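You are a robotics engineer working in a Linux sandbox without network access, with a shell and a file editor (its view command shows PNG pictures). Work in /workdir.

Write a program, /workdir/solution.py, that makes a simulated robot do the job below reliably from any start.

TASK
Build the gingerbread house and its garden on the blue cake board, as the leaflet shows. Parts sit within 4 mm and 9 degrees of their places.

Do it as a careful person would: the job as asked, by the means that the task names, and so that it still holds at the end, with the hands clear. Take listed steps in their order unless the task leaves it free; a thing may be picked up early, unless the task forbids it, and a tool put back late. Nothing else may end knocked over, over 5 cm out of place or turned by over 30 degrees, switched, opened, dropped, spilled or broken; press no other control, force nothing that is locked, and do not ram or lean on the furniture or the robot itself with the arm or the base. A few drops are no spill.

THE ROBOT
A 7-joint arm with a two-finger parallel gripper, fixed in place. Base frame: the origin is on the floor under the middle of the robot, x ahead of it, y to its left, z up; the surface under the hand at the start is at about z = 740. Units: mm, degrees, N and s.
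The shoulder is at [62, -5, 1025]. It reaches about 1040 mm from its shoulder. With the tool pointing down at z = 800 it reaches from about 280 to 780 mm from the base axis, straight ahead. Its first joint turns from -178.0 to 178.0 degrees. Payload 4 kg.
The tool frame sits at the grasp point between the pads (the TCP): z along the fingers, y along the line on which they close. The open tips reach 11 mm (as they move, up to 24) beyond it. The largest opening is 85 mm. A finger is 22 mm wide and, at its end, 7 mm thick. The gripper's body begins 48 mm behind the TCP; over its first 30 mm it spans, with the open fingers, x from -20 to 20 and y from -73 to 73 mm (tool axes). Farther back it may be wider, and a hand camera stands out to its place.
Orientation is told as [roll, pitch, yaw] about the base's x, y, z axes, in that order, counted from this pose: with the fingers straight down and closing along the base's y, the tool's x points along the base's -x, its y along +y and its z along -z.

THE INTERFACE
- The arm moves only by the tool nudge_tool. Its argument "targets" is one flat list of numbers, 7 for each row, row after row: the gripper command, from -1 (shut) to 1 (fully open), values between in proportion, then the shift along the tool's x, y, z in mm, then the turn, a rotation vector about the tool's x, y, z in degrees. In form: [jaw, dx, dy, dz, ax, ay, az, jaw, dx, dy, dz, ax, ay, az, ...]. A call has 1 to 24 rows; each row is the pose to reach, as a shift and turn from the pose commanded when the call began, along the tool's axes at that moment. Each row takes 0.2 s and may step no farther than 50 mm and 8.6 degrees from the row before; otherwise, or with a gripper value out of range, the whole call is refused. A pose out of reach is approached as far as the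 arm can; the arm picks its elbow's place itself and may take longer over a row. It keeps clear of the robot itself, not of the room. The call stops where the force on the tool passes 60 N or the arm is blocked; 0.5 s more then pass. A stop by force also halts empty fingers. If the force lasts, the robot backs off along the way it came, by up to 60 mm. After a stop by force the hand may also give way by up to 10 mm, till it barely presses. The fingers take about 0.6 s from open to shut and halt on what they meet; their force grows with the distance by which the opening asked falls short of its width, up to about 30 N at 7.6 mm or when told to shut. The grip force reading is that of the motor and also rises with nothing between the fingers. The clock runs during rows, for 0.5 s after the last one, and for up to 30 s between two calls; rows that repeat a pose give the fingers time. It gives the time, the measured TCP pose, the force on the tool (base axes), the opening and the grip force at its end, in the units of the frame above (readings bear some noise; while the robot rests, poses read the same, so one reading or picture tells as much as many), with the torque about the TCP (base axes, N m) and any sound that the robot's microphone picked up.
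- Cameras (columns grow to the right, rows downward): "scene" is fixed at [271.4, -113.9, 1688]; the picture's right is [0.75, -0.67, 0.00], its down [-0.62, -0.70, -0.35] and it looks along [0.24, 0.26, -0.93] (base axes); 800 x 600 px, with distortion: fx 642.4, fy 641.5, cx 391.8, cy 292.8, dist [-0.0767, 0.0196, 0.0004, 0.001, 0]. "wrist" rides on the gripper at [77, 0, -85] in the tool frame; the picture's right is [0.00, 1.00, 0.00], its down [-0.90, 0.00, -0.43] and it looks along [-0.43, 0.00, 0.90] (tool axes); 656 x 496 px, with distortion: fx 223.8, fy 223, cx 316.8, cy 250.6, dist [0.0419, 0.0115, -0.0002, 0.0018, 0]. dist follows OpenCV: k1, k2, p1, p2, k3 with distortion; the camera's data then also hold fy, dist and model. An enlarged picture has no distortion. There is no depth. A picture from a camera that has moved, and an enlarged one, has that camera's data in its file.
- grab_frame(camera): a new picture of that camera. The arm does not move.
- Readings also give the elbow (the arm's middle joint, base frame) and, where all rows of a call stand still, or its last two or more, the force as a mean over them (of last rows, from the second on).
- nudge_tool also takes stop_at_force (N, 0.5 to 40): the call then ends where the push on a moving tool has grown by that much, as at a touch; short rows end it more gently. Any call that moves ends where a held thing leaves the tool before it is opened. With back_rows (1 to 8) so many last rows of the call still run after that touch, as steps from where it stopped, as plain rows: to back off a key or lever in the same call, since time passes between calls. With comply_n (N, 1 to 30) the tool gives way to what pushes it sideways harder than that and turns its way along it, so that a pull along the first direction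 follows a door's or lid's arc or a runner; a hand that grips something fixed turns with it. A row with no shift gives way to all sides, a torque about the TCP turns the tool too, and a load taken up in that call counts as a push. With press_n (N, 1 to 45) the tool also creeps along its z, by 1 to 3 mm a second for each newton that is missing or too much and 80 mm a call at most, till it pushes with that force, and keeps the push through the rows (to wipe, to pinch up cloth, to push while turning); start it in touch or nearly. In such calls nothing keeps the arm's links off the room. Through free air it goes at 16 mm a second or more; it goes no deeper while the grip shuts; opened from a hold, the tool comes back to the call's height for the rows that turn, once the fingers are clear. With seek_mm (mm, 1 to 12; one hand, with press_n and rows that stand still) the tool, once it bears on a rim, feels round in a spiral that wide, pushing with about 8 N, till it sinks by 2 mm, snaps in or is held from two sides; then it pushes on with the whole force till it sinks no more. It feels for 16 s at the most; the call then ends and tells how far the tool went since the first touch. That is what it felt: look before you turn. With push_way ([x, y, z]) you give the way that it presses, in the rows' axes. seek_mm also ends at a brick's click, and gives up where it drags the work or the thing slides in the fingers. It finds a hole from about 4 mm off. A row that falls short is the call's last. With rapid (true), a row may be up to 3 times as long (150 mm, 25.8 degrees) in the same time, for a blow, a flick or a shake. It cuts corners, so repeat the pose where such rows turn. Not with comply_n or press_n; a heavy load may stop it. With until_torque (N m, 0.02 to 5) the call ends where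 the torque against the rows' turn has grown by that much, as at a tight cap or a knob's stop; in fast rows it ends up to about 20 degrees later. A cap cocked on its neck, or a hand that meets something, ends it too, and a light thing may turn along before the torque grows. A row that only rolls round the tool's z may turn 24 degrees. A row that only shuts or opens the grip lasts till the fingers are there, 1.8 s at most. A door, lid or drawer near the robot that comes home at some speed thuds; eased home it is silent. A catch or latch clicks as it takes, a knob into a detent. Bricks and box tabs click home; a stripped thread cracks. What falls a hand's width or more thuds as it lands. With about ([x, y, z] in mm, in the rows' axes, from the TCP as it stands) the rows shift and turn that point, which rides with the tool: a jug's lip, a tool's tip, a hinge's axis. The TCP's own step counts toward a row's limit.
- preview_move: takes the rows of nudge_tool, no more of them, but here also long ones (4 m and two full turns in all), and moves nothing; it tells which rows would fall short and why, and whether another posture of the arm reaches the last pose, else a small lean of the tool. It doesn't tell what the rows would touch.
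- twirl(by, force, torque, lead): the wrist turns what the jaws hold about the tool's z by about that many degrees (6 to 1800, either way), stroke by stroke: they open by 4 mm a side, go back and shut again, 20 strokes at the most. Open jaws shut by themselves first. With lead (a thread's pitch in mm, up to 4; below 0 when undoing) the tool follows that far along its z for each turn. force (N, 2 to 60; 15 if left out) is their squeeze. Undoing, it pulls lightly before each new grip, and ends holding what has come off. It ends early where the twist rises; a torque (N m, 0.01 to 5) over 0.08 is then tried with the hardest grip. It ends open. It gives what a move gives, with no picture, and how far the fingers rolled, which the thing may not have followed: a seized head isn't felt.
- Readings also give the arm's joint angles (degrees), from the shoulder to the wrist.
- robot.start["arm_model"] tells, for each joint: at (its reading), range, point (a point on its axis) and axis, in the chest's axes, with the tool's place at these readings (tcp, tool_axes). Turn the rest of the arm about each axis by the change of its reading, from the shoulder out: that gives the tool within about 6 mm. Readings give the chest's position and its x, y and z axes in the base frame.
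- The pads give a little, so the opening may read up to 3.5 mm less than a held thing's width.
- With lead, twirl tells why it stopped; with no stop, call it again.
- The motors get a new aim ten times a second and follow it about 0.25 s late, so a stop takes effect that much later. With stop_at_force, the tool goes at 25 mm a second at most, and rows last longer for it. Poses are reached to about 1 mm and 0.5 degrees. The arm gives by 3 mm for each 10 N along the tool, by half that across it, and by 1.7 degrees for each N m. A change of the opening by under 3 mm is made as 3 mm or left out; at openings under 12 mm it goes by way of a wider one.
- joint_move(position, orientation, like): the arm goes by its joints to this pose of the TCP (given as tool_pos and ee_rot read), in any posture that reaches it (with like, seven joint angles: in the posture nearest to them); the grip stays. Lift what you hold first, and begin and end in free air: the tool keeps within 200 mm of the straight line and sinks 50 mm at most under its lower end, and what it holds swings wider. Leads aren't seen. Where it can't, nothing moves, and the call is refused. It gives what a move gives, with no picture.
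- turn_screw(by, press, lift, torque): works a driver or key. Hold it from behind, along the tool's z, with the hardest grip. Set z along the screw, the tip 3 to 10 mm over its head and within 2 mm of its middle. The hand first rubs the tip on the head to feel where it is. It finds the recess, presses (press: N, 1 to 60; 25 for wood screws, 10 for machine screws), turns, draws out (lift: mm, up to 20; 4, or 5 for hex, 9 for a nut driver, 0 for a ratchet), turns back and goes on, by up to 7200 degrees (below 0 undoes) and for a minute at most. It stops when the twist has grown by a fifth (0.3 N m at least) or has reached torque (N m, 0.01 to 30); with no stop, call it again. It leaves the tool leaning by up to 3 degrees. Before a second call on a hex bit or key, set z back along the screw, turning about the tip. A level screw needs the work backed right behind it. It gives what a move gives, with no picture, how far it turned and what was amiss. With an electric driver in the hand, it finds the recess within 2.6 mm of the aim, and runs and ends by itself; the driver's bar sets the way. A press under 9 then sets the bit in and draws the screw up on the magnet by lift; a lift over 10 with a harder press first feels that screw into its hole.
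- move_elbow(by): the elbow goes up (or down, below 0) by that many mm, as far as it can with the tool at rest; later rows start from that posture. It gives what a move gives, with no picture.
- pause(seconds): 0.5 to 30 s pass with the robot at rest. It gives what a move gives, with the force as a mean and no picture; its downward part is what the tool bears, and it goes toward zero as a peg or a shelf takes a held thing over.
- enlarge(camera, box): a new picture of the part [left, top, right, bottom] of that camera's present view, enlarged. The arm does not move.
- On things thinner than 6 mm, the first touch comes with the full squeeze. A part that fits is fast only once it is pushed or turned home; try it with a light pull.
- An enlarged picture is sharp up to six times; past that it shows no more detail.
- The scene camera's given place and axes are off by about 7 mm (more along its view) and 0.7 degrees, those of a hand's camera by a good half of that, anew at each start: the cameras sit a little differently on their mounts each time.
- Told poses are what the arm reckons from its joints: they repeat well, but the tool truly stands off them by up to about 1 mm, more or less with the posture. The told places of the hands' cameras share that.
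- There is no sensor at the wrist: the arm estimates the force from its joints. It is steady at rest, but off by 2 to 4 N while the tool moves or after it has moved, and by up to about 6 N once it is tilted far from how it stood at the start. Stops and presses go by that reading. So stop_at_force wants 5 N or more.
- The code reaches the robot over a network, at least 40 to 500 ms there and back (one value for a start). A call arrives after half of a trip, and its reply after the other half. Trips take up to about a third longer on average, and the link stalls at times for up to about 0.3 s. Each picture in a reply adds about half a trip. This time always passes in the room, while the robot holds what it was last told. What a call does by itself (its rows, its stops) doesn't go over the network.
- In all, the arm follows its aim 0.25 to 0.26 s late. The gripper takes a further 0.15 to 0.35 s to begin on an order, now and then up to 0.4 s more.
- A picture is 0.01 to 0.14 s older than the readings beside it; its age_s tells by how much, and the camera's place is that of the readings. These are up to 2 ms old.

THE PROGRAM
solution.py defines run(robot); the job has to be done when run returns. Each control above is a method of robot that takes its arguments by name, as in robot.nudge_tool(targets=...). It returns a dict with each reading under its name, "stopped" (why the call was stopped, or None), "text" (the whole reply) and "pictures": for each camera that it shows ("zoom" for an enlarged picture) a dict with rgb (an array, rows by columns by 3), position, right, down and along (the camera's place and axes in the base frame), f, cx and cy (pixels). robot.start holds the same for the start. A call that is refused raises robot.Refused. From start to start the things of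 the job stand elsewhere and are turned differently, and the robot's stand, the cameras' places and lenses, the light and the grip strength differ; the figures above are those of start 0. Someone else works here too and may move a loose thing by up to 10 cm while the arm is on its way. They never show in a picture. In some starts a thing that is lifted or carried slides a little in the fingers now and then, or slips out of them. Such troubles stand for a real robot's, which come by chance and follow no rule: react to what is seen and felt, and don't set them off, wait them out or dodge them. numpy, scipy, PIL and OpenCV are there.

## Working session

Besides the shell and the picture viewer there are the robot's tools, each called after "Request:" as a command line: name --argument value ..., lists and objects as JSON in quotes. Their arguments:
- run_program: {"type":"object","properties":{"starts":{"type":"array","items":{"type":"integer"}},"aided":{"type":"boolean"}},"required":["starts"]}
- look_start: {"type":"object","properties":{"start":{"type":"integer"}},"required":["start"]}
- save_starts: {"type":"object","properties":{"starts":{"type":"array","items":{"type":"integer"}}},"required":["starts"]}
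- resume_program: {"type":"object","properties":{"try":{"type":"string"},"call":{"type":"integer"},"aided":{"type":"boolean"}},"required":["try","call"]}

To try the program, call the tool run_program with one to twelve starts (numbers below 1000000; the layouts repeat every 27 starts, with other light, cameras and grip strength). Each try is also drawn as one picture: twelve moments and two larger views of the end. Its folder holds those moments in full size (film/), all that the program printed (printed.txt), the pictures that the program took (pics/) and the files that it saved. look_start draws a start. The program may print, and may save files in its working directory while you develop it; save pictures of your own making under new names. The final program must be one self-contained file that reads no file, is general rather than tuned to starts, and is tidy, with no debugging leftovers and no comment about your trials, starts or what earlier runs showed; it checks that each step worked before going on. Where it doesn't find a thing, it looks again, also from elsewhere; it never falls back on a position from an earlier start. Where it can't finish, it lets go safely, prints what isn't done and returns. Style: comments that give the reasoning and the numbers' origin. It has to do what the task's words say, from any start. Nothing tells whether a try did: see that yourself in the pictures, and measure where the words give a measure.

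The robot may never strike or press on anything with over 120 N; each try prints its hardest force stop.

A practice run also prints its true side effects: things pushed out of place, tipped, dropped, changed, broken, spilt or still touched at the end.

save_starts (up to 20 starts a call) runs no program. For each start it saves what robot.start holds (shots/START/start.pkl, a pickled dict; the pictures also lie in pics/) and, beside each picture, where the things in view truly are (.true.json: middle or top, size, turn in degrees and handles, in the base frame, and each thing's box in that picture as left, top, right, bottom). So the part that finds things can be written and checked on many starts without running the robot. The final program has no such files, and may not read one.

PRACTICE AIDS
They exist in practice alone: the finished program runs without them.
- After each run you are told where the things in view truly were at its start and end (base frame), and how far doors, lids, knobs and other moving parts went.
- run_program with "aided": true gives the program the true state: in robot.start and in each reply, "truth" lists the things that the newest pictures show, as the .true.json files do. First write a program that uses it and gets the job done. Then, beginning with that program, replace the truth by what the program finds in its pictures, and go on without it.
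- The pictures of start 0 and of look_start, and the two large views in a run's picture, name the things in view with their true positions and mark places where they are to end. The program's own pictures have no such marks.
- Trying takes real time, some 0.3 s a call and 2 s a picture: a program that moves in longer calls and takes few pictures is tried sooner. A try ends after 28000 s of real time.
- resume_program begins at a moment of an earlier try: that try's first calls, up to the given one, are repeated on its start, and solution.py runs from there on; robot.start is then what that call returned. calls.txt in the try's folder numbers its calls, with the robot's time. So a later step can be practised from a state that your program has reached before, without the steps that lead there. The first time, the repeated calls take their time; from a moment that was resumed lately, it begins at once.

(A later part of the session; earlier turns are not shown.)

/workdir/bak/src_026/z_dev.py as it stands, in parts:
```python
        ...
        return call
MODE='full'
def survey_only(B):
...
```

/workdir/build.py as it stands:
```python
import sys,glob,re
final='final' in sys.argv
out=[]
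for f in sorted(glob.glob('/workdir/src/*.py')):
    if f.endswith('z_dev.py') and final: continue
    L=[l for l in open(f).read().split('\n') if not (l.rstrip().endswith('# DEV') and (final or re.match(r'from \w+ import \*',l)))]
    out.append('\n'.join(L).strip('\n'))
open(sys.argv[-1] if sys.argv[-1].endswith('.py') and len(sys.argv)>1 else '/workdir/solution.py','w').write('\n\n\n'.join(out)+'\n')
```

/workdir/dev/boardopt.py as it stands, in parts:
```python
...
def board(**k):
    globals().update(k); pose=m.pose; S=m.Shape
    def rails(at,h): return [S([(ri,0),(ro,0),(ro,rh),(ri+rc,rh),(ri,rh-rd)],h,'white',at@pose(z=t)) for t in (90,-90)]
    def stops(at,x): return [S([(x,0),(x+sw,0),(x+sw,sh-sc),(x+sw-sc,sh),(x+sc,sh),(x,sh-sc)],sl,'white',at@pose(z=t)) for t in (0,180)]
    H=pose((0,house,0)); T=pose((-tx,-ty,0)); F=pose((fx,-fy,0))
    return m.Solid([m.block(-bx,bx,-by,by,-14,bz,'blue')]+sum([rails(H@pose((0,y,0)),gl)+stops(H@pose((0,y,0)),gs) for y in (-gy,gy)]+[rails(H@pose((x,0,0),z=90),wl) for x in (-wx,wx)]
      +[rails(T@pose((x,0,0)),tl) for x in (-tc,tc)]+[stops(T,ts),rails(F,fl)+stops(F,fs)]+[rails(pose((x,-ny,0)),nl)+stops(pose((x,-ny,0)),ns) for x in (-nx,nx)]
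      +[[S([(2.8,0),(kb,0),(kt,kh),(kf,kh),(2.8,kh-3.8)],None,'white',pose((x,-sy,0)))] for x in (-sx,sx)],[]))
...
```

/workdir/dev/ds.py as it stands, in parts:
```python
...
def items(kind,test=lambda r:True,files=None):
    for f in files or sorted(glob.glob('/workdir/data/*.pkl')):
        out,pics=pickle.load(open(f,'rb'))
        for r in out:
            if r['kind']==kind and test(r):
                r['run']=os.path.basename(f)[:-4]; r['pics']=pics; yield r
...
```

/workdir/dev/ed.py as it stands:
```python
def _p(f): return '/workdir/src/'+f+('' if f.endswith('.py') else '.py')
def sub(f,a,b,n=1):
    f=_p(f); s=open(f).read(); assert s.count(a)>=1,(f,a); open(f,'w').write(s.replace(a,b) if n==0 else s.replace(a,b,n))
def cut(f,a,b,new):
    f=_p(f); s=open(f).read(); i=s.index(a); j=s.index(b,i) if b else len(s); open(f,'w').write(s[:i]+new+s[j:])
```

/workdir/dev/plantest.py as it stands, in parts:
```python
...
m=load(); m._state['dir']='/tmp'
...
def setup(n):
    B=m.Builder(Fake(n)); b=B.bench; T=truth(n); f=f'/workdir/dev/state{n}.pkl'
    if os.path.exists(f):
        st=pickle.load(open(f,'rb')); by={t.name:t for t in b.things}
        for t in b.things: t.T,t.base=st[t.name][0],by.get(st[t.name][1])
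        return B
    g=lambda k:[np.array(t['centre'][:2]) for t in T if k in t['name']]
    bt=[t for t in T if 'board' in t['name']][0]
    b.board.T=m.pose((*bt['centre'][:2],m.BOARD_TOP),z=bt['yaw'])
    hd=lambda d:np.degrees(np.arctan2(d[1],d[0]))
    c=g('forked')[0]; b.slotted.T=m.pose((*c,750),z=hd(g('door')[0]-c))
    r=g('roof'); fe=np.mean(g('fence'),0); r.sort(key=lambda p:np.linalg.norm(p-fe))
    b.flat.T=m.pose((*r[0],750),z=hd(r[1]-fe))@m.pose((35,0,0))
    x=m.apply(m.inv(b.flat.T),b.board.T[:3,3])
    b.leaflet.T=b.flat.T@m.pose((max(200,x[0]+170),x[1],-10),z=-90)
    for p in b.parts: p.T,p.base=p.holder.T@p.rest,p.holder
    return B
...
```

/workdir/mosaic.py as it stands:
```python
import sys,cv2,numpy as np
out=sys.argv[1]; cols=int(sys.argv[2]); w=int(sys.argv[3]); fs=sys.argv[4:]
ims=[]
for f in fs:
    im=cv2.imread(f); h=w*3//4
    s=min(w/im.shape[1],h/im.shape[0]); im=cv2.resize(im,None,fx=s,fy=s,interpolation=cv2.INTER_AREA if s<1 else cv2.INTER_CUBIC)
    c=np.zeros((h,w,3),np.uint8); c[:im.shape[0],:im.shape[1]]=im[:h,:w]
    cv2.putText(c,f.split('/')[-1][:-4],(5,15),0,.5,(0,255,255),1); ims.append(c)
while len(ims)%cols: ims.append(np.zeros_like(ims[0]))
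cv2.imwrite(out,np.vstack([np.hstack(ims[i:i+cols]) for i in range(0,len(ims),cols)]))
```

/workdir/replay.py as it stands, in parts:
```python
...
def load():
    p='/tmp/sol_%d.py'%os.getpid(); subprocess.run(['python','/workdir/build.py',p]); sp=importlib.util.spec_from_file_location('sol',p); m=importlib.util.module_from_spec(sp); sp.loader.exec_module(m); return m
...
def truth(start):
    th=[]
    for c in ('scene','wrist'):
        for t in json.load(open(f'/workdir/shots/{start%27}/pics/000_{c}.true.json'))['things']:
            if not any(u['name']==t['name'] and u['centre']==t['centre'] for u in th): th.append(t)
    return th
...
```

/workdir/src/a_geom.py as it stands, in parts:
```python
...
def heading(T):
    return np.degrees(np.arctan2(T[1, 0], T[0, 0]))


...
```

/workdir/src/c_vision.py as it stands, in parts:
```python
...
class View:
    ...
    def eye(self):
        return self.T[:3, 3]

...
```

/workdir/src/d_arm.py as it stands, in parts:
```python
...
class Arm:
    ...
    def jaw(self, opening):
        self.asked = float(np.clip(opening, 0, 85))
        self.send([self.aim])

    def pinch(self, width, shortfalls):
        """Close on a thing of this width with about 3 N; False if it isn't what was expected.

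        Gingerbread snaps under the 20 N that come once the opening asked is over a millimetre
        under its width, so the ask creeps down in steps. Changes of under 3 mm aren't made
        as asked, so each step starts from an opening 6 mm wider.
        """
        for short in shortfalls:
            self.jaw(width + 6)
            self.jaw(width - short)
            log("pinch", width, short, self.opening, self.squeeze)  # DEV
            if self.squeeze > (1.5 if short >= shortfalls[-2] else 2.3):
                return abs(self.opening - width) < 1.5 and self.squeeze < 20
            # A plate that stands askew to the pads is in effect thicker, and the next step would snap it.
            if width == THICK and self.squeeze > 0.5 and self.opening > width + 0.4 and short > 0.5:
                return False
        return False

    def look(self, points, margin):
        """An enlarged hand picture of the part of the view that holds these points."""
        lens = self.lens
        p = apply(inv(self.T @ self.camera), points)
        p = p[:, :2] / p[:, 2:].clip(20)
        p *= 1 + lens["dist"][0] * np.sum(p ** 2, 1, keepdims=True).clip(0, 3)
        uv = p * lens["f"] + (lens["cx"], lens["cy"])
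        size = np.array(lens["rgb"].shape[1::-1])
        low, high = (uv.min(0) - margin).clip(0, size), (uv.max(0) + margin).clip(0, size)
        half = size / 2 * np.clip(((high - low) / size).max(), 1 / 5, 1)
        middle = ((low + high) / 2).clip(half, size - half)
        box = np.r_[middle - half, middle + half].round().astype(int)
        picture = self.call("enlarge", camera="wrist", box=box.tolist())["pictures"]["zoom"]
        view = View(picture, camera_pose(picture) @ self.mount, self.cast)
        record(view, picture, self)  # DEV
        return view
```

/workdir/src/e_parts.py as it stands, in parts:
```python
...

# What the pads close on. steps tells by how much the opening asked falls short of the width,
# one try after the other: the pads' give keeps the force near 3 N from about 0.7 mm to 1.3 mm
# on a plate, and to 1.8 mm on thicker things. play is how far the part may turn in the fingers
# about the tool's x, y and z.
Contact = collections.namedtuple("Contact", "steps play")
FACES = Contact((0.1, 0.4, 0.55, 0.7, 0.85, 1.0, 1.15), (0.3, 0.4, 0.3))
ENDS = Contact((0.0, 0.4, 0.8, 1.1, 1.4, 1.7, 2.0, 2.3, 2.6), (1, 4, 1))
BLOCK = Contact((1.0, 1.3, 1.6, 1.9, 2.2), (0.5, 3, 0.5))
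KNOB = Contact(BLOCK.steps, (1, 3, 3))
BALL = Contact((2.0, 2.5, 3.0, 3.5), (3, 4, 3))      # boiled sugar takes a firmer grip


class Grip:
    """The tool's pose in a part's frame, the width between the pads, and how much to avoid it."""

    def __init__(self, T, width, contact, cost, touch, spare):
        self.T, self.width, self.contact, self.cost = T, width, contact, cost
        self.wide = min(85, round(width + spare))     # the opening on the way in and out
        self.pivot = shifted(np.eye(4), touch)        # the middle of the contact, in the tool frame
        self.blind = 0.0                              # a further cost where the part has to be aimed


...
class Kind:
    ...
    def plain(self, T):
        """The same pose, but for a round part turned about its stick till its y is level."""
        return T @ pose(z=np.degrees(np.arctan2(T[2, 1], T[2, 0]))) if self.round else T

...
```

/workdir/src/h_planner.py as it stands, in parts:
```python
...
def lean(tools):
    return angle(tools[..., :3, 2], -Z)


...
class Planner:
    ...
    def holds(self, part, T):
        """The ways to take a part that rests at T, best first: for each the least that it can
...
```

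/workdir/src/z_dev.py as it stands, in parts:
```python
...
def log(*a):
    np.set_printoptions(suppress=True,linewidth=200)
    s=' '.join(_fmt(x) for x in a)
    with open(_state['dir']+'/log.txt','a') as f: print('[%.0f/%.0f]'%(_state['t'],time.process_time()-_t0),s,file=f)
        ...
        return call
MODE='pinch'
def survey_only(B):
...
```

```bash
cd /workdir && python - <<'E'
import sys; sys.path.insert(0,'/workdir/dev')
from ed import *
cut('d_arm.py','    def pinch(','    def look(','''    def pinch(self, width, shortfalls):
        """Close on a thing of this width with 2 to 5 N; False if it isn't what was expected.

        The pads' give keeps the squeeze that low while the opening asked lies 0.7 to 1 mm under
        the width. Beyond that come 20 N, which snap gingerbread, so the ask goes down in small
        steps. Changes of under 3 mm aren't made as asked, so each try starts from the open hand.
        """
        wide = self.asked
        for short in shortfalls:
            self.jaw(width - short)
            log("pinch", width, short, self.opening, self.squeeze)  # DEV
            if self.squeeze > (1.2 if short == shortfalls[-1] else 1.7):
                return abs(self.opening - width) < 2
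            self.jaw(wide)
        return False

''')
cut('e_parts.py','# What the pads close on.','class Grip','''# What the pads close on. steps tells by how much the opening asked falls short of the width,
# one try after the other; where the width between the pads is less sure, the tries begin
# earlier and go on longer. play is how far the part may turn in the fingers about the tool's
# x, y and z.
Contact = collections.namedtuple("Contact", "steps play")
FACES = Contact((0.75, 0.85, 0.95), (0.3, 0.4, 0.3))
ENDS = Contact(np.arange(-0.5, 2.7, 0.25), (1, 4, 1))
BLOCK = Contact(np.arange(0.9, 2.2, 0.2), (0.5, 3, 0.5))
KNOB = Contact(BLOCK.steps, (1, 3, 3))
BALL = Contact((2.0, 2.5, 3.0, 3.5), (3, 4, 3))      # boiled sugar takes a firmer grip


''')
sub('z_dev.py',"MODE='pinch'","MODE='full'")
E
python build.py; cat dev/plantest.py; grep -v "   arm" runs/026_start51/log.txt | grep -n -i "lollipop" | head -20; cat src/a_geom.py | sed -n '/^def hand_points/,$p;/^def finger_tips/,/^$/p'; sed -n 1,84p src/b_models.py
```

```text
import sys,time; sys.path.insert(0,'/workdir')
from replay import *
m=load(); m._state['dir']='/tmp'
class Fake:
    Refused=Exception
    def __init__(s,n): s.start=pickle.load(open(f'/workdir/shots/{n}/start.pkl','rb'))
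def setup(n):
    B=m.Builder(Fake(n)); b=B.bench; T=truth(n); f=f'/workdir/dev/state{n}.pkl'
    if os.path.exists(f):
        st=pickle.load(open(f,'rb')); by={t.name:t for t in b.things}
        for t in b.things: t.T,t.base=st[t.name][0],by.get(st[t.name][1])
        return B
    g=lambda k:[np.array(t['centre'][:2]) for t in T if k in t['name']]
    bt=[t for t in T if 'board' in t['name']][0]
    b.board.T=m.pose((*bt['centre'][:2],m.BOARD_TOP),z=bt['yaw'])
    hd=lambda d:np.degrees(np.arctan2(d[1],d[0]))
    c=g('forked')[0]; b.slotted.T=m.pose((*c,750),z=hd(g('door')[0]-c))
    r=g('roof'); fe=np.mean(g('fence'),0); r.sort(key=lambda p:np.linalg.norm(p-fe))
    b.flat.T=m.pose((*r[0],750),z=hd(r[1]-fe))@m.pose((35,0,0))
    x=m.apply(m.inv(b.flat.T),b.board.T[:3,3])
    b.leaflet.T=b.flat.T@m.pose((max(200,x[0]+170),x[1],-10),z=-90)
    for p in b.parts: p.T,p.base=p.holder.T@p.rest,p.holder
    return B
def test(n,only=None):
    B=setup(n); b=B.bench; out=[]; t0=time.time()
    for p in b.parts:
        if only is None or any(o in p.name for o in only):
          s=''
          for k in range(3):
            try:
                if p.T is None: s+='LOST'; break
                mv=B.planner.plan(p); c=m._state['cost']
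            except m.Setback as e: s+='FAIL'; break
            s+='%.0f'%c+('' if mv.base is b.board else '>')
            tool=p.T@mv.grip.T; p.T=mv.base.T@mv.place
            if mv.base is b.board: break
          out.append(s)
        p.T,p.base=b.board.T@p.goal,b.board
    print('%2d'%n,'*' if os.path.exists(f'/workdir/dev/state{n}.pkl') else ' ',' '.join('%4s'%o for o in out),' %.0fs'%(time.time()-t0),flush=True)
if __name__=='__main__':
    only=[a for a in sys.argv[1:] if not a.isdigit()] or None
    for n in [int(a) for a in sys.argv[1:] if a.isdigit()] or range(27): test(n,only)
19:[73/28] confirm red lollipop q0.01/0.00 s0.01 n301 at [538.1 448.2 807. ] ypr [45.1  0.4 -0.3]
20:[73/28] confirm yellow lollipop q0.05/0.00 s0.02 n303 at [473.4 511.7 807. ] ypr [45.1 -0.4  0.6]
26:[73/31] search red lollipop q0.95/0.87 s0.77 n493 at [444.9 543.1 751.7] ypr [178.4  78.9 -32.8] true-est [-0.2  0.4 -0.2] tilt 80/81 yaw -58.0/178
29:[73/33] search yellow lollipop q0.94/0.90 s0.62 n528 at [422.8 543.4 751.4] ypr [ -23.3   88.5 -145.9] true-est [-0.1 -0.6 -0. ] tilt 92/91 yaw -147.0/-23
215:[476/69] study red lollipop q0.95/0.84 s0.72 n221 at [445.4 543.  752.2] ypr [ 31.3 -79.5   0.4] true-est [ 0.  -0.1  0.1] tilt 80/80 yaw -58.0/31
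216:[476/70] SETBACK red lollipop no grip can take it there
229:[487/73] confirm red lollipop q1.00/1.00 s0.86 n233 at [444.9 543.3 751.2] ypr [ 31.7 -79.8   0. ]
230:[487/73] confirm yellow lollipop q0.88/0.60 s0.58 n230 at [422.  543.  750.7] ypr [122.6 -88.2 179.9]
234:[507/75] study red lollipop q0.94/0.90 s0.61 n190 at [445.6 542.8 752.7] ypr [ 31.7 -80.    0.1] true-est [-0.7  0.2  0.1] tilt 80/80 yaw -58.0/32
235:[507/76] SETBACK red lollipop no grip can take it there
248:[517/79] confirm red lollipop q0.99/0.99 s0.83 n238 at [444.9 543.3 751.7] ypr [ 31.8 -80.5  -0.1]
249:[517/79] confirm yellow lollipop q0.82/0.32 s0.59 n229 at [422.6 543.1 750.1] ypr [122.5 -87.7 179.6]
253:[537/81] study red lollipop q0.93/0.81 s0.61 n199 at [445.3 542.7 752.5] ypr [ 31.9 -80.   -0.1] true-est [-0.4  0.1 -0.2] tilt 80/80 yaw -58.0/32
254:[537/82] SETBACK red lollipop no grip can take it there
267:[547/85] confirm red lollipop q1.00/1.00 s0.84 n236 at [444.7 543.3 751.8] ypr [ 31.8 -80.2  -0.1]
268:[547/85] confirm yellow lollipop q0.83/0.29 s0.60 n229 at [422.7 543.1 749.8] ypr [122.4 -87.1 179.5]
272:[566/87] study red lollipop q0.94/0.86 s0.61 n201 at [445.5 542.7 752.7] ypr [ 31.8 -79.9  -0. ] true-est [-0.6  0.2 -0.1] tilt 80/80 yaw -58.0/32
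273:[566/88] SETBACK red lollipop no grip can take it there
286:[577/91] confirm red lollipop q1.00/0.99 s0.84 n236 at [444.8 543.1 751.6] ypr [ 31.7 -80.   -0.1]
287:[577/91] confirm yellow lollipop q0.85/0.39 s0.60 n229 at [422.7 543.  749.6] ypr [122.3 -86.6 179.3]
from a_geom import *  # DEV

# ------------------------------------------------------------------ the hand

PAD = 7.0          # a finger's thickness at its end
LINK = 57.1        # the length of the links on which a finger swings


def tip(opening):
    """How far the finger tips reach past the TCP: 11 mm when open, 24 when shut."""
    return 0.94 * np.sqrt(LINK ** 2 - (opening / 2 - 5.2) ** 2) - 29.6


def link(a, b, radius):
    """The outline of a bar with round ends."""
    way = np.degrees(np.arctan2(b[1] - a[1], b[0] - a[0]))
    return arc(a, radius, way + 90, way + 270, 4) + arc(b, radius, way - 90, way + 90, 4)


@lru_cache(maxsize=None)
def fingers(opening):
    """Both fingers with their four-bar linkages, in the tool frame."""
    y, z = opening / 2, tip(opening)
    swing = 33.4 - np.degrees(np.arcsin((y - 5.2) / LINK))
    knee = arc((30.6, -83.1), 31.8, swing, swing, 1)[0]
    pad = [(-11, z - 37.5), (11, z - 37.5), *arc((7, z - 4), 4, 0, 90, 3), *arc((-7, z - 4), 4, 90, 180, 3)]
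    back = [(y + 5, z - 5), (y + 13, z - 5), (y + 15, z - 36), (y + 27, z - 45), (y + 25, z - 56), (y + 5, z - 46)]
    bars = ((back, 7.5), (link((y + 7.8, z - 44.4), (12.7, -76.6), 6.5), 18.5),
            (link((y + 25.7, z - 50.9), knee, 6.5), 13.5), (link(knee, (30.6, -83.1), 8), 13.5))
    shapes = []
    for side in (-1, 1):
        shapes.append(Shape(pad, PAD / 2, None, pose((0, side * (y + PAD / 2), 0))))
        shapes += [Shape(outline, half, None, pose(z=90 * side)) for outline, half in bars]
    return Solid(shapes)


# The gripper's base, the wrist, the hand camera and the module behind it.
WRIST = Solid([
    Shape([(0, -66), (20, -66), (39, -80), (39, -145), (48, -150), (48, -330), (0, -330)], None, None),
    block(35, 103, -20, 20, -125, -76, None),
    block(35, 80, -48, 48, -175, -140, None),
])
WRIST_LENGTH = 310     # from the TCP to the middle of the wrist
CAMERA = (77, 0, -85)


@lru_cache(maxsize=None)
def finger_tips(opening):
    """Points on the rims of the pads' ends."""
    rim = [*arc((7, -4), 4, 0, 90, 2), (3.5, 0), (0, 0), (11, -9), (11, -14), (11, -19)]
    return np.array([(sx * x, sy * (opening / 2 + y), tip(opening) + z)
                     for x, z in rim for y in (0, PAD / 2, PAD) for sx in (-1, 1) for sy in (-1, 1)])


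@lru_cache(maxsize=None)
def hand_points(opening):
    return np.r_[fingers(opening).skin(5)[0], WRIST.skin(12)[0]]


# ------------------------------------------------------------------ the kit
# Sizes are those of the kit's parts. A plate's frame is at the middle of its foot,
# with z up and y through its thickness.

THICK = 7.0
TABLE_TOP = 740.0


def plate(right, colour="ginger"):
    return Solid([Shape(mirrored(right), THICK / 2, colour)])


def rails(at, half, colour):
    """Two chamfered rails that leave 0.55 mm on each side of a plate."""
    profile = [(4.05, 0), (7.6, 0), (7.6, 9.3), (5.5, 9.3), (4.05, 7.5)]
    return [Shape(profile, half, colour, at @ pose(z=turn)) for turn in (90, -90)]


def stops(at, x):
    """The two blocks that close a slot's ends."""
    return [block(x, x + 2.35, -7.55, 7.55, 0, 7.4, "white").moved(at @ pose(z=turn)) for turn in (0, 180)]


def socket(at, colour):
    return [Shape([(2.8, 0), (7.7, 0), (6.5, 14.4), (3.9, 14.4), (2.8, 10.7)], None, colour, at)]
```

```bash
cd /workdir && ls runs/026_start51/pics | tail -22 | tr '\n' ' '; ls dev/state*.pkl; python mosaic.py /tmp/m.jpg 2 800 $(ls runs/026_start51/pics/*zoom.png | tail -7 | head -4)
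```

```text
341_zoom.json 341_zoom.png 344_zoom.json 344_zoom.png 348_zoom.json 348_zoom.png 350_zoom.json 350_zoom.png 352_zoom.json 352_zoom.png 354_zoom.json 354_zoom.png 357_zoom.json 357_zoom.png 360_zoom.json 360_zoom.png 363_zoom.json 363_zoom.png 365_zoom.json 365_zoom.png 367_zoom.json 367_zoom.png dev/state0.pkl
dev/state1.pkl
dev/state10.pkl
dev/state12.pkl
dev/state13.pkl
dev/state14.pkl
dev/state15.pkl
dev/state17.pkl
dev/state18.pkl
dev/state2.pkl
dev/state20.pkl
dev/state22.pkl
dev/state3.pkl
dev/state4.pkl
dev/state5.pkl
dev/state7.pkl
dev/state8.pkl
dev/state9.pkl
```

View /tmp/m.jpg

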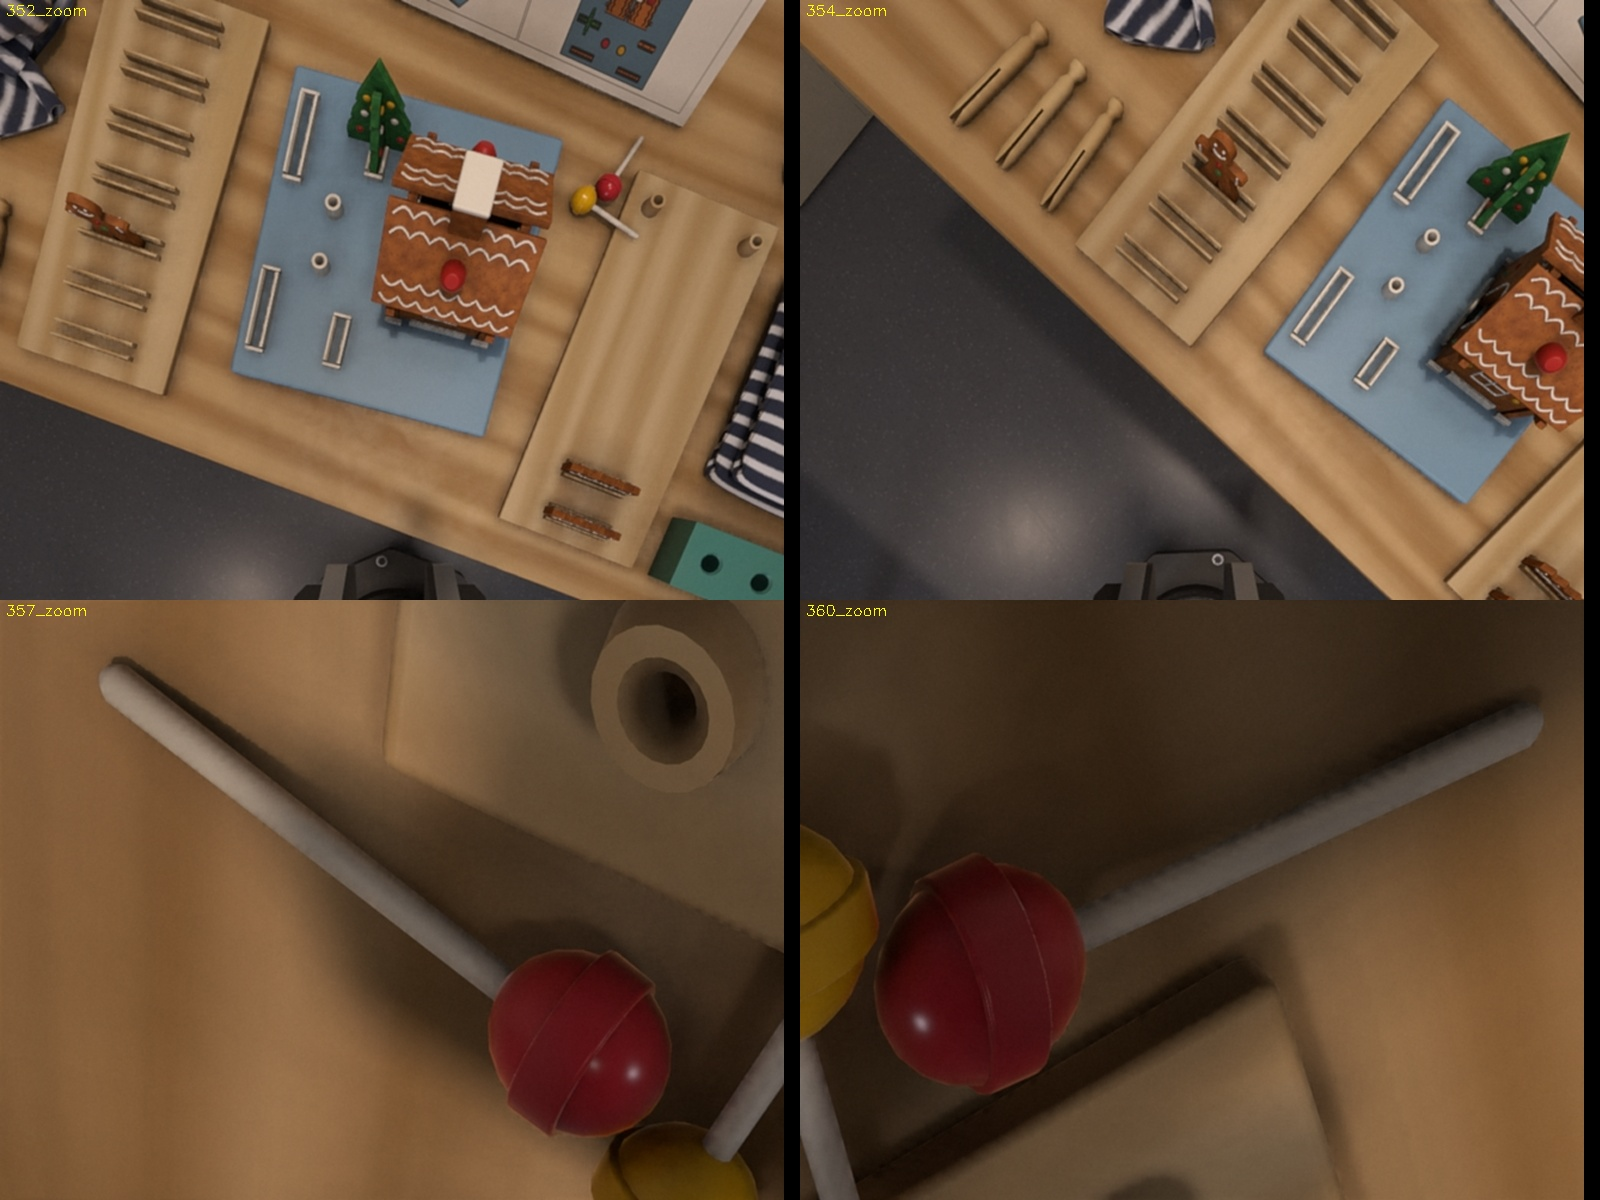

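```bash
cd /workdir && grep -v "   arm" runs/026_start51/log.txt | sed -n '1,14p' | cut -c1-150; cat > /tmp/l24.py <<'E'
import sys; sys.path.insert(0,'/workdir/dev'); sys.path.insert(0,'/workdir')
from plantest import *
import re
from scipy.spatial.transform import Rotation as R
L=open('runs/026_start51/log.txt').read()
def last(name,k=0):
    x=re.findall(r'\] '+name+r' q\S+ \S+ \S+ at \[(.*?)\] ypr \[(.*?)\]',L)[k]; T=np.eye(4); T[:3,3]=np.array(x[0].split(),float); T[:3,:3]=R.from_euler('ZYX',np.array(x[1].split(),float),degrees=True).as_matrix(); return T
B=setup(24); b=B.bench; by={t.name:t for t in b.things}
b.board.T=last('calibrated',3); b.flat.T=last('flat holder',1); b.slotted.T=last('slotted holder',1)
for p in b.parts: p.T,p.base=p.holder.T@p.rest,p.holder
for n in ('red lollipop','yellow lollipop'): by[n].T,by[n].base=by[n].kind.plain(last('search '+n)),None
print(b.leaflet.T[:3,3],m.heading(b.leaflet.T))
pickle.dump({t.name:(t.T,t.base and t.base.name) for t in b.things},open('dev/state24.pkl','wb'))
def tryit(tag,n):
    p=by[n]
    for fn in (B.planner.plan,B.planner.aside):
        try: mv=fn(p); print(tag,n,fn.__name__,'%.1f'%m._state['cost'],mv.base.name,'tilt %.0f'%m.lean(p.T@mv.grip.T))
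        except m.Setback as e: print(tag,n,fn.__name__,e)
    h=B.planner.holds(p,p.T); print('   holds',len(h),sorted(round(float(x[2]()),1) for x in h[:60])[:6])
for n in ('red lollipop','yellow lollipop'): tryit('early',n)
for p in b.parts[:9]: p.T,p.base=b.board.T@p.goal,b.board
for n in ('red lollipop','yellow lollipop'): tryit('late',n)
by['yellow lollipop'].T=None; tryit('late, alone','red lollipop')
E
python /tmp/l24.py
```

```text
[17/6] board q0.89/0.79 s0.66 n5456 at [249.9 570.6 754.1] ypr [-128.3    0.    -0. ]
[17/8] slotted holder q0.76/0.47 s0.57 n1553 at [ 72.3 712.4 750.1] ypr [47.5 -0.   0. ]
[17/9] flat holder q0.72/0.64 s0.53 n2006 at [408.4 389.8 750. ] ypr [45.1 -0.   0. ]
[49/11] calibrated q0.95/0.87 s0.86 n1357 at [252.3 565.4 753.9] ypr [-128.4   -0.     0. ] [ 1.11  1.3   1.03 -0.27  0.37  0.18]
[49/11] calibrated q0.95/0.87 s0.87 n1358 at [252.3 565.4 753.9] ypr [-128.4   -0.     0. ] [-0.02 -0.01 -0.01 -0.    0.    0.  ]
[49/12] calibrated q0.88/0.83 s0.66 n12198 at [252.5 565.2 753.8] ypr [-128.4   -0.    -0. ] [ 0.33  0.05 -0.7  -0.02 -0.03 -0.06]
[49/14] calibrated q0.88/0.83 s0.66 n12197 at [252.6 565.2 753.8] ypr [-128.4   -0.    -0. ] [ 0. -0. -0. -0.  0. -0.]
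[61/18] slotted holder q0.77/0.61 s0.57 n3158 at [ 76.2 707.6 750.1] ypr [47.4 -0.   0. ]
[73/23] flat holder q0.72/0.60 s0.54 n4113 at [410.3 385.1 750.2] ypr [45.1  0.  -0. ]
[73/24] confirm window gable q0.96/0.92 s0.80 n360 at [137.1 774.1 750. ] ypr [137.3  -0.2  -0.1]
[73/24] confirm door gable q0.84/0.67 s0.69 n222 at [167.5 807.1 749.9] ypr [137.4  -0.1   0. ]
[73/25] confirm left side piece q0.92/0.74 s0.73 n263 at [-15.1 608.2 749.9] ypr [137.4   0.    0. ]
[73/25] confirm right side piece q0.94/0.73 s0.73 n300 at [ 15.3 641.1 750.2] ypr [137.2  -0.    0. ]
[73/26] confirm left roof q0.93/0.83 s0.71 n867 at [385.4 360.2 749.3] ypr [45.  -0.2 -0.1]
[382.57104567 696.09141131 740.        ] -44.88517895227975
early red lollipop plan 10.9 board tilt 38
early red lollipop aside there is nowhere to put it down
   holds 6 [6.9, 8.2, inf, inf, inf, inf]
early yellow lollipop plan 11.4 board tilt 46
early yellow lollipop aside there is nowhere to put it down
   holds 28 [4.9, 4.9, 5.1, 5.1, 5.2, 5.3]
late red lollipop plan no grip can take it there
late red lollipop aside there is nowhere to put it down
   holds 6 [inf, inf, inf, inf, inf, inf]
late yellow lollipop plan 16.3 flat holder tilt 11
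late yellow lollipop aside 16.3 flat holder tilt 11
   holds 28 [4.9, 4.9, 5.1, 5.3, 5.3, 5.5]
late, alone red lollipop plan 14.7 board tilt 38
late, alone red lollipop aside 14.7 flat holder tilt 1
   holds 45 [4.9, 5.0, 9.1, 11.0, 13.1, inf]
```

```bash
cd /workdir && python - <<'E'
import sys,json,glob; sys.path.insert(0,'/workdir')
from replay import truth
seen={}
for f in sorted(glob.glob('runs/0[23]*/tape.txt')):
    try: t=json.loads(open(f).readline()).get('truth')
    except Exception: continue
    if not t: continue
    st=int(f.split('start')[1].split('/')[0]); seen[st]=t.get('things',[]) if isinstance(t,dict) else t
for st in sorted(seen):
    if st<27: continue
    a={x['name']:x for x in seen[st]}; b={x['name']:x for x in truth(st)}
    s=[(n.split()[0][:6],[round(p-q) for p,q in zip(a[n]['centre'],b[n]['centre'])],round(a[n]['yaw']-b[n]['yaw'])) for n in a if n in b and ('lolli' in n or 'chim' in n) and (a[n]['tilt']>20 or b[n]['tilt']>20)]
    if s: print(st,s)
E
(python dev/plantest.py 0 1 4 5 8 9 10 12 > /tmp/a.txt 2>&1 &); python dev/plantest.py 13 14 15 17 18 20 22 24 21 > /tmp/b.txt 2>&1; sleep 20; cat /tmp/a.txt /tmp/b.txt
```

```text
27 [('ginger', [0, 0, 0], 0), ('red', [0, 0, 0], 0)]
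28 [('yellow', [0, 0, 0], 0)]
31 [('red', [0, 0, 0], 0), ('yellow', [0, 0, 0], 0)]
32 [('yellow', [0, 0, 0], 0)]
35 [('yellow', [0, 0, 0], 0)]
36 [('yellow', [0, 0, 0], 0)]
37 [('ginger', [0, 0, 0], 0), ('yellow', [0, 0, 0], 0)]
40 [('red', [0, 0, 0], 0)]
41 [('yellow', [0, 0, 0], 0)]
42 [('yellow', [1, 0, 0], 0)]
44 [('red', [0, 0, 0], 0), ('yellow', [0, 0, 0], 0)]
45 [('yellow', [0, 0, 0], 0)]
47 [('ginger', [0, 0, 0], 0), ('red', [0, 0, 0], 0)]
49 [('yellow', [0, 1, 0], 0)]
51 [('red', [0, 0, 0], 0), ('yellow', [0, 0, 0], 0)]
 0 *    0    0    0    0    1    1 16>7    0    1 17>7    0    0    1    0  36s
 1 *    1    2    0    0    2    3    0    0    1    0    6    0    0    0  11s
 4 *    1    2    0    0    3    1    6    0    1    0    0    0 FAIL    0  8s
 5 *    1    3    0    0    1    2    3    0    1    0    7    0    3    6  18s
 8 *    0    1    0    0    2    1    0    0    1    0 13>7    0    0    0  29s
 9 *    0    1    0    0    2    1    0    0    1    0    6    0    0    0  8s
10 *    0    1    0    0    2    1 18>8    0    1    0    6    0    0    0  13s
12 *    1    2    0    0    2    1    2    0    1    0    0    0    1    0  7s
13 *    0    1    0    0    1    2    0    0    1   12    0    0    0    0  19s
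14 *    0    1    0    0    2    1 LOST    0    1    0 14>7    0    0    0  32s
15 *    1    1    0    0    2    1    0    0    1    0 17>6    0    0    0  26s
17 *    0    1    0    0    1    2 LOST    0    1 14>7 12>6    0    0    0  57s
18 *    0    1    0    0    1    1    0    0    1    0    7    0    1    0  7s
20 *    1    1    0    0    4    1    1    0    1    0    0    0 LOST LOST  7s
22 *    0    0    0    0    2    2    0    0    1    0 17>6    0    0    0  27s
24 *    2    3    0    0    3    2    0    0    2 FAIL 13>6    0    1    0  32s
21      1    3    0    0    2    1    1    0    1    0    0    0    0    0  8s
```

```bash
cd /workdir && python - <<'E'
import sys,json,glob,pickle,numpy as np; sys.path.insert(0,'/workdir')
from replay import truth
for n in (4,14,17,20):
    print(n,[(t['name'].replace('gingerbread ',''),t['centre'],t['yaw'],t['tilt']) for t in truth(n) if any(k in t['name'] for k in ('fence','chim','lolli'))])
    st=pickle.load(open(f'dev/state{n}.pkl','rb')); print('   ',{k:(None if v[0] is None else v[0][:3,3].round().tolist(),v[1]) for k,v in st.items() if any(x in k for x in ('fence','chim','lolli'))})
E
ls -la dev/state4.pkl dev/state14.pkl; grep -n "MODE" src/z_dev.py
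```

```text
4 [('chimney', [647.0, 89.0, 768.0], -92.0, 0), ('red lollipop', [627.0, 49.0, 757.0], 9.0, 80), ('yellow lollipop', [665.0, 153.0, 753.0], 72.0, 96), ('fence', [373.0, 100.0, 766.0], -92.0, 0), ('fence', [415.0, 98.0, 766.0], -92.0, 0)]
    {'chimney': ([400.0, 98.0, 750.0], 'flat holder'), 'red lollipop': ([402.0, 144.0, 806.0], 'flat holder'), 'yellow lollipop': ([398.0, 52.0, 806.0], 'flat holder'), 'left fence': ([889.0, 425.0, 723.0], None), 'right fence': ([372.0, 100.0, 750.0], None)}
14 [('chimney', [666.0, -12.0, 768.0], 5.0, 0), ('red lollipop', [676.0, -63.0, 784.0], -93.0, 3), ('yellow lollipop', [706.0, 39.0, 753.0], 152.0, 95), ('fence', [405.0, -1.0, 766.0], -93.0, 0), ('fence', [447.0, -3.0, 766.0], -93.0, 0)]
    {'chimney': (None, None), 'red lollipop': ([676.0, -65.0, 807.0], 'flat holder'), 'yellow lollipop': ([718.0, 60.0, 751.0], None), 'left fence': ([405.0, -2.0, 750.0], 'flat holder'), 'right fence': ([447.0, -4.0, 750.0], 'flat holder')}
17 [('chimney', [551.0, 424.0, 758.0], -45.0, 0), ('red lollipop', [508.0, 463.0, 752.0], 143.0, 94), ('yellow lollipop', [486.0, 411.0, 760.0], 119.0, 87), ('fence', [312.0, 216.0, 766.0], -45.0, 0), ('fence', [341.0, 245.0, 766.0], -45.0, 0)]
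    {'chimney': (None, None), 'red lollipop': ([522.0, 481.0, 752.0], None), 'yellow lollipop': ([508.0, 423.0, 763.0], None), 'left fence': ([312.0, 215.0, 750.0], 'flat holder'), 'right fence': ([342.0, 245.0, 750.0], 'flat holder')}
20 [('chimney', [705.0, 79.0, 756.0], -11.0, 90), ('red lollipop', [376.0, 143.0, 757.0], -68.0, 78), ('yellow lollipop', [649.0, 127.0, 784.0], -90.0, 3), ('fence', [373.0, 82.0, 766.0], -90.0, 0), ('fence', [415.0, 82.0, 766.0], -90.0, 0)]
    {'chimney': ([310.0, 85.0, 750.0], 'flat holder'), 'red lollipop': ([310.0, 131.0, 806.0], 'flat holder'), 'yellow lollipop': ([309.0, 39.0, 806.0], 'flat holder'), 'left fence': (None, None), 'right fence': (None, None)}
-rw-r--r-- 1 agent agent 3166 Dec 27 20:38 dev/state14.pkl
-rw-r--r-- 1 agent agent 3325 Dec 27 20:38 dev/state4.pkl
69:MODE='full'
```

```bash
cd /workdir && wc -l src/*.py && ls dev runs | head -120
```

```text
   318 src/a_geom.py
   148 src/b_models.py
   409 src/c_vision.py
   198 src/d_arm.py
   191 src/e_parts.py
   188 src/f_bench.py
   382 src/g_finder.py
   161 src/h_planner.py
   213 src/i_builder.py
    92 src/z_dev.py
  2300 total
dev:
aim.py
at.sh
bias.py
boardfit.py
boardfit2.py
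boardfit3.py
boardopt.py
cal.pkl
cal2.pkl
cmp.py
colours.py
data.py
ds.py
dumpstate.py
dumpviews.py
ed.py
findb.py
hold.py
hov.py
kin.py
lolli.py
lolli2.py
mem.py
partfit.py
partopt.py
pinches.py
plantest.py
pmodels.py
poses16.pkl
pw.py
rect.py
scenecal16.pkl
shapes.py
state0.pkl
state1.pkl
state10.pkl
state12.pkl
state13.pkl
state14.pkl
state15.pkl
state17.pkl
state18.pkl
state2.pkl
state20.pkl
state22.pkl
state24.pkl
state3.pkl
state4.pkl
state5.pkl
state7.pkl
state8.pkl
state9.pkl
stud.py
stud2.py
sum.py
tools.py
why.py
why2.py
xbase.py
xtra.py

runs:
020_start16
020_start19
021_start3
021_start7
022_start0
022_start2
022_start22
022_start3
022_start5
022_start7
023_start28
023_start31
023_start35
023_start36
023_start37
023_start39
023_start40
023_start41
023_start42
023_start44
023_start45
023_start47
024_start0
024_start2
024_start3
024_start44
025_start30
025_start32
026_start27
026_start29
026_start34
026_start49
026_start51
027_start27
027_start29
028_start2
028_start3
028_start6
029_start2
029_start6
029_start7
030_start11
030_start2
030_start6
031_start11
031_start44
032_start30
032_start33
032_start38
032_start43
032_start46
032_start50
```

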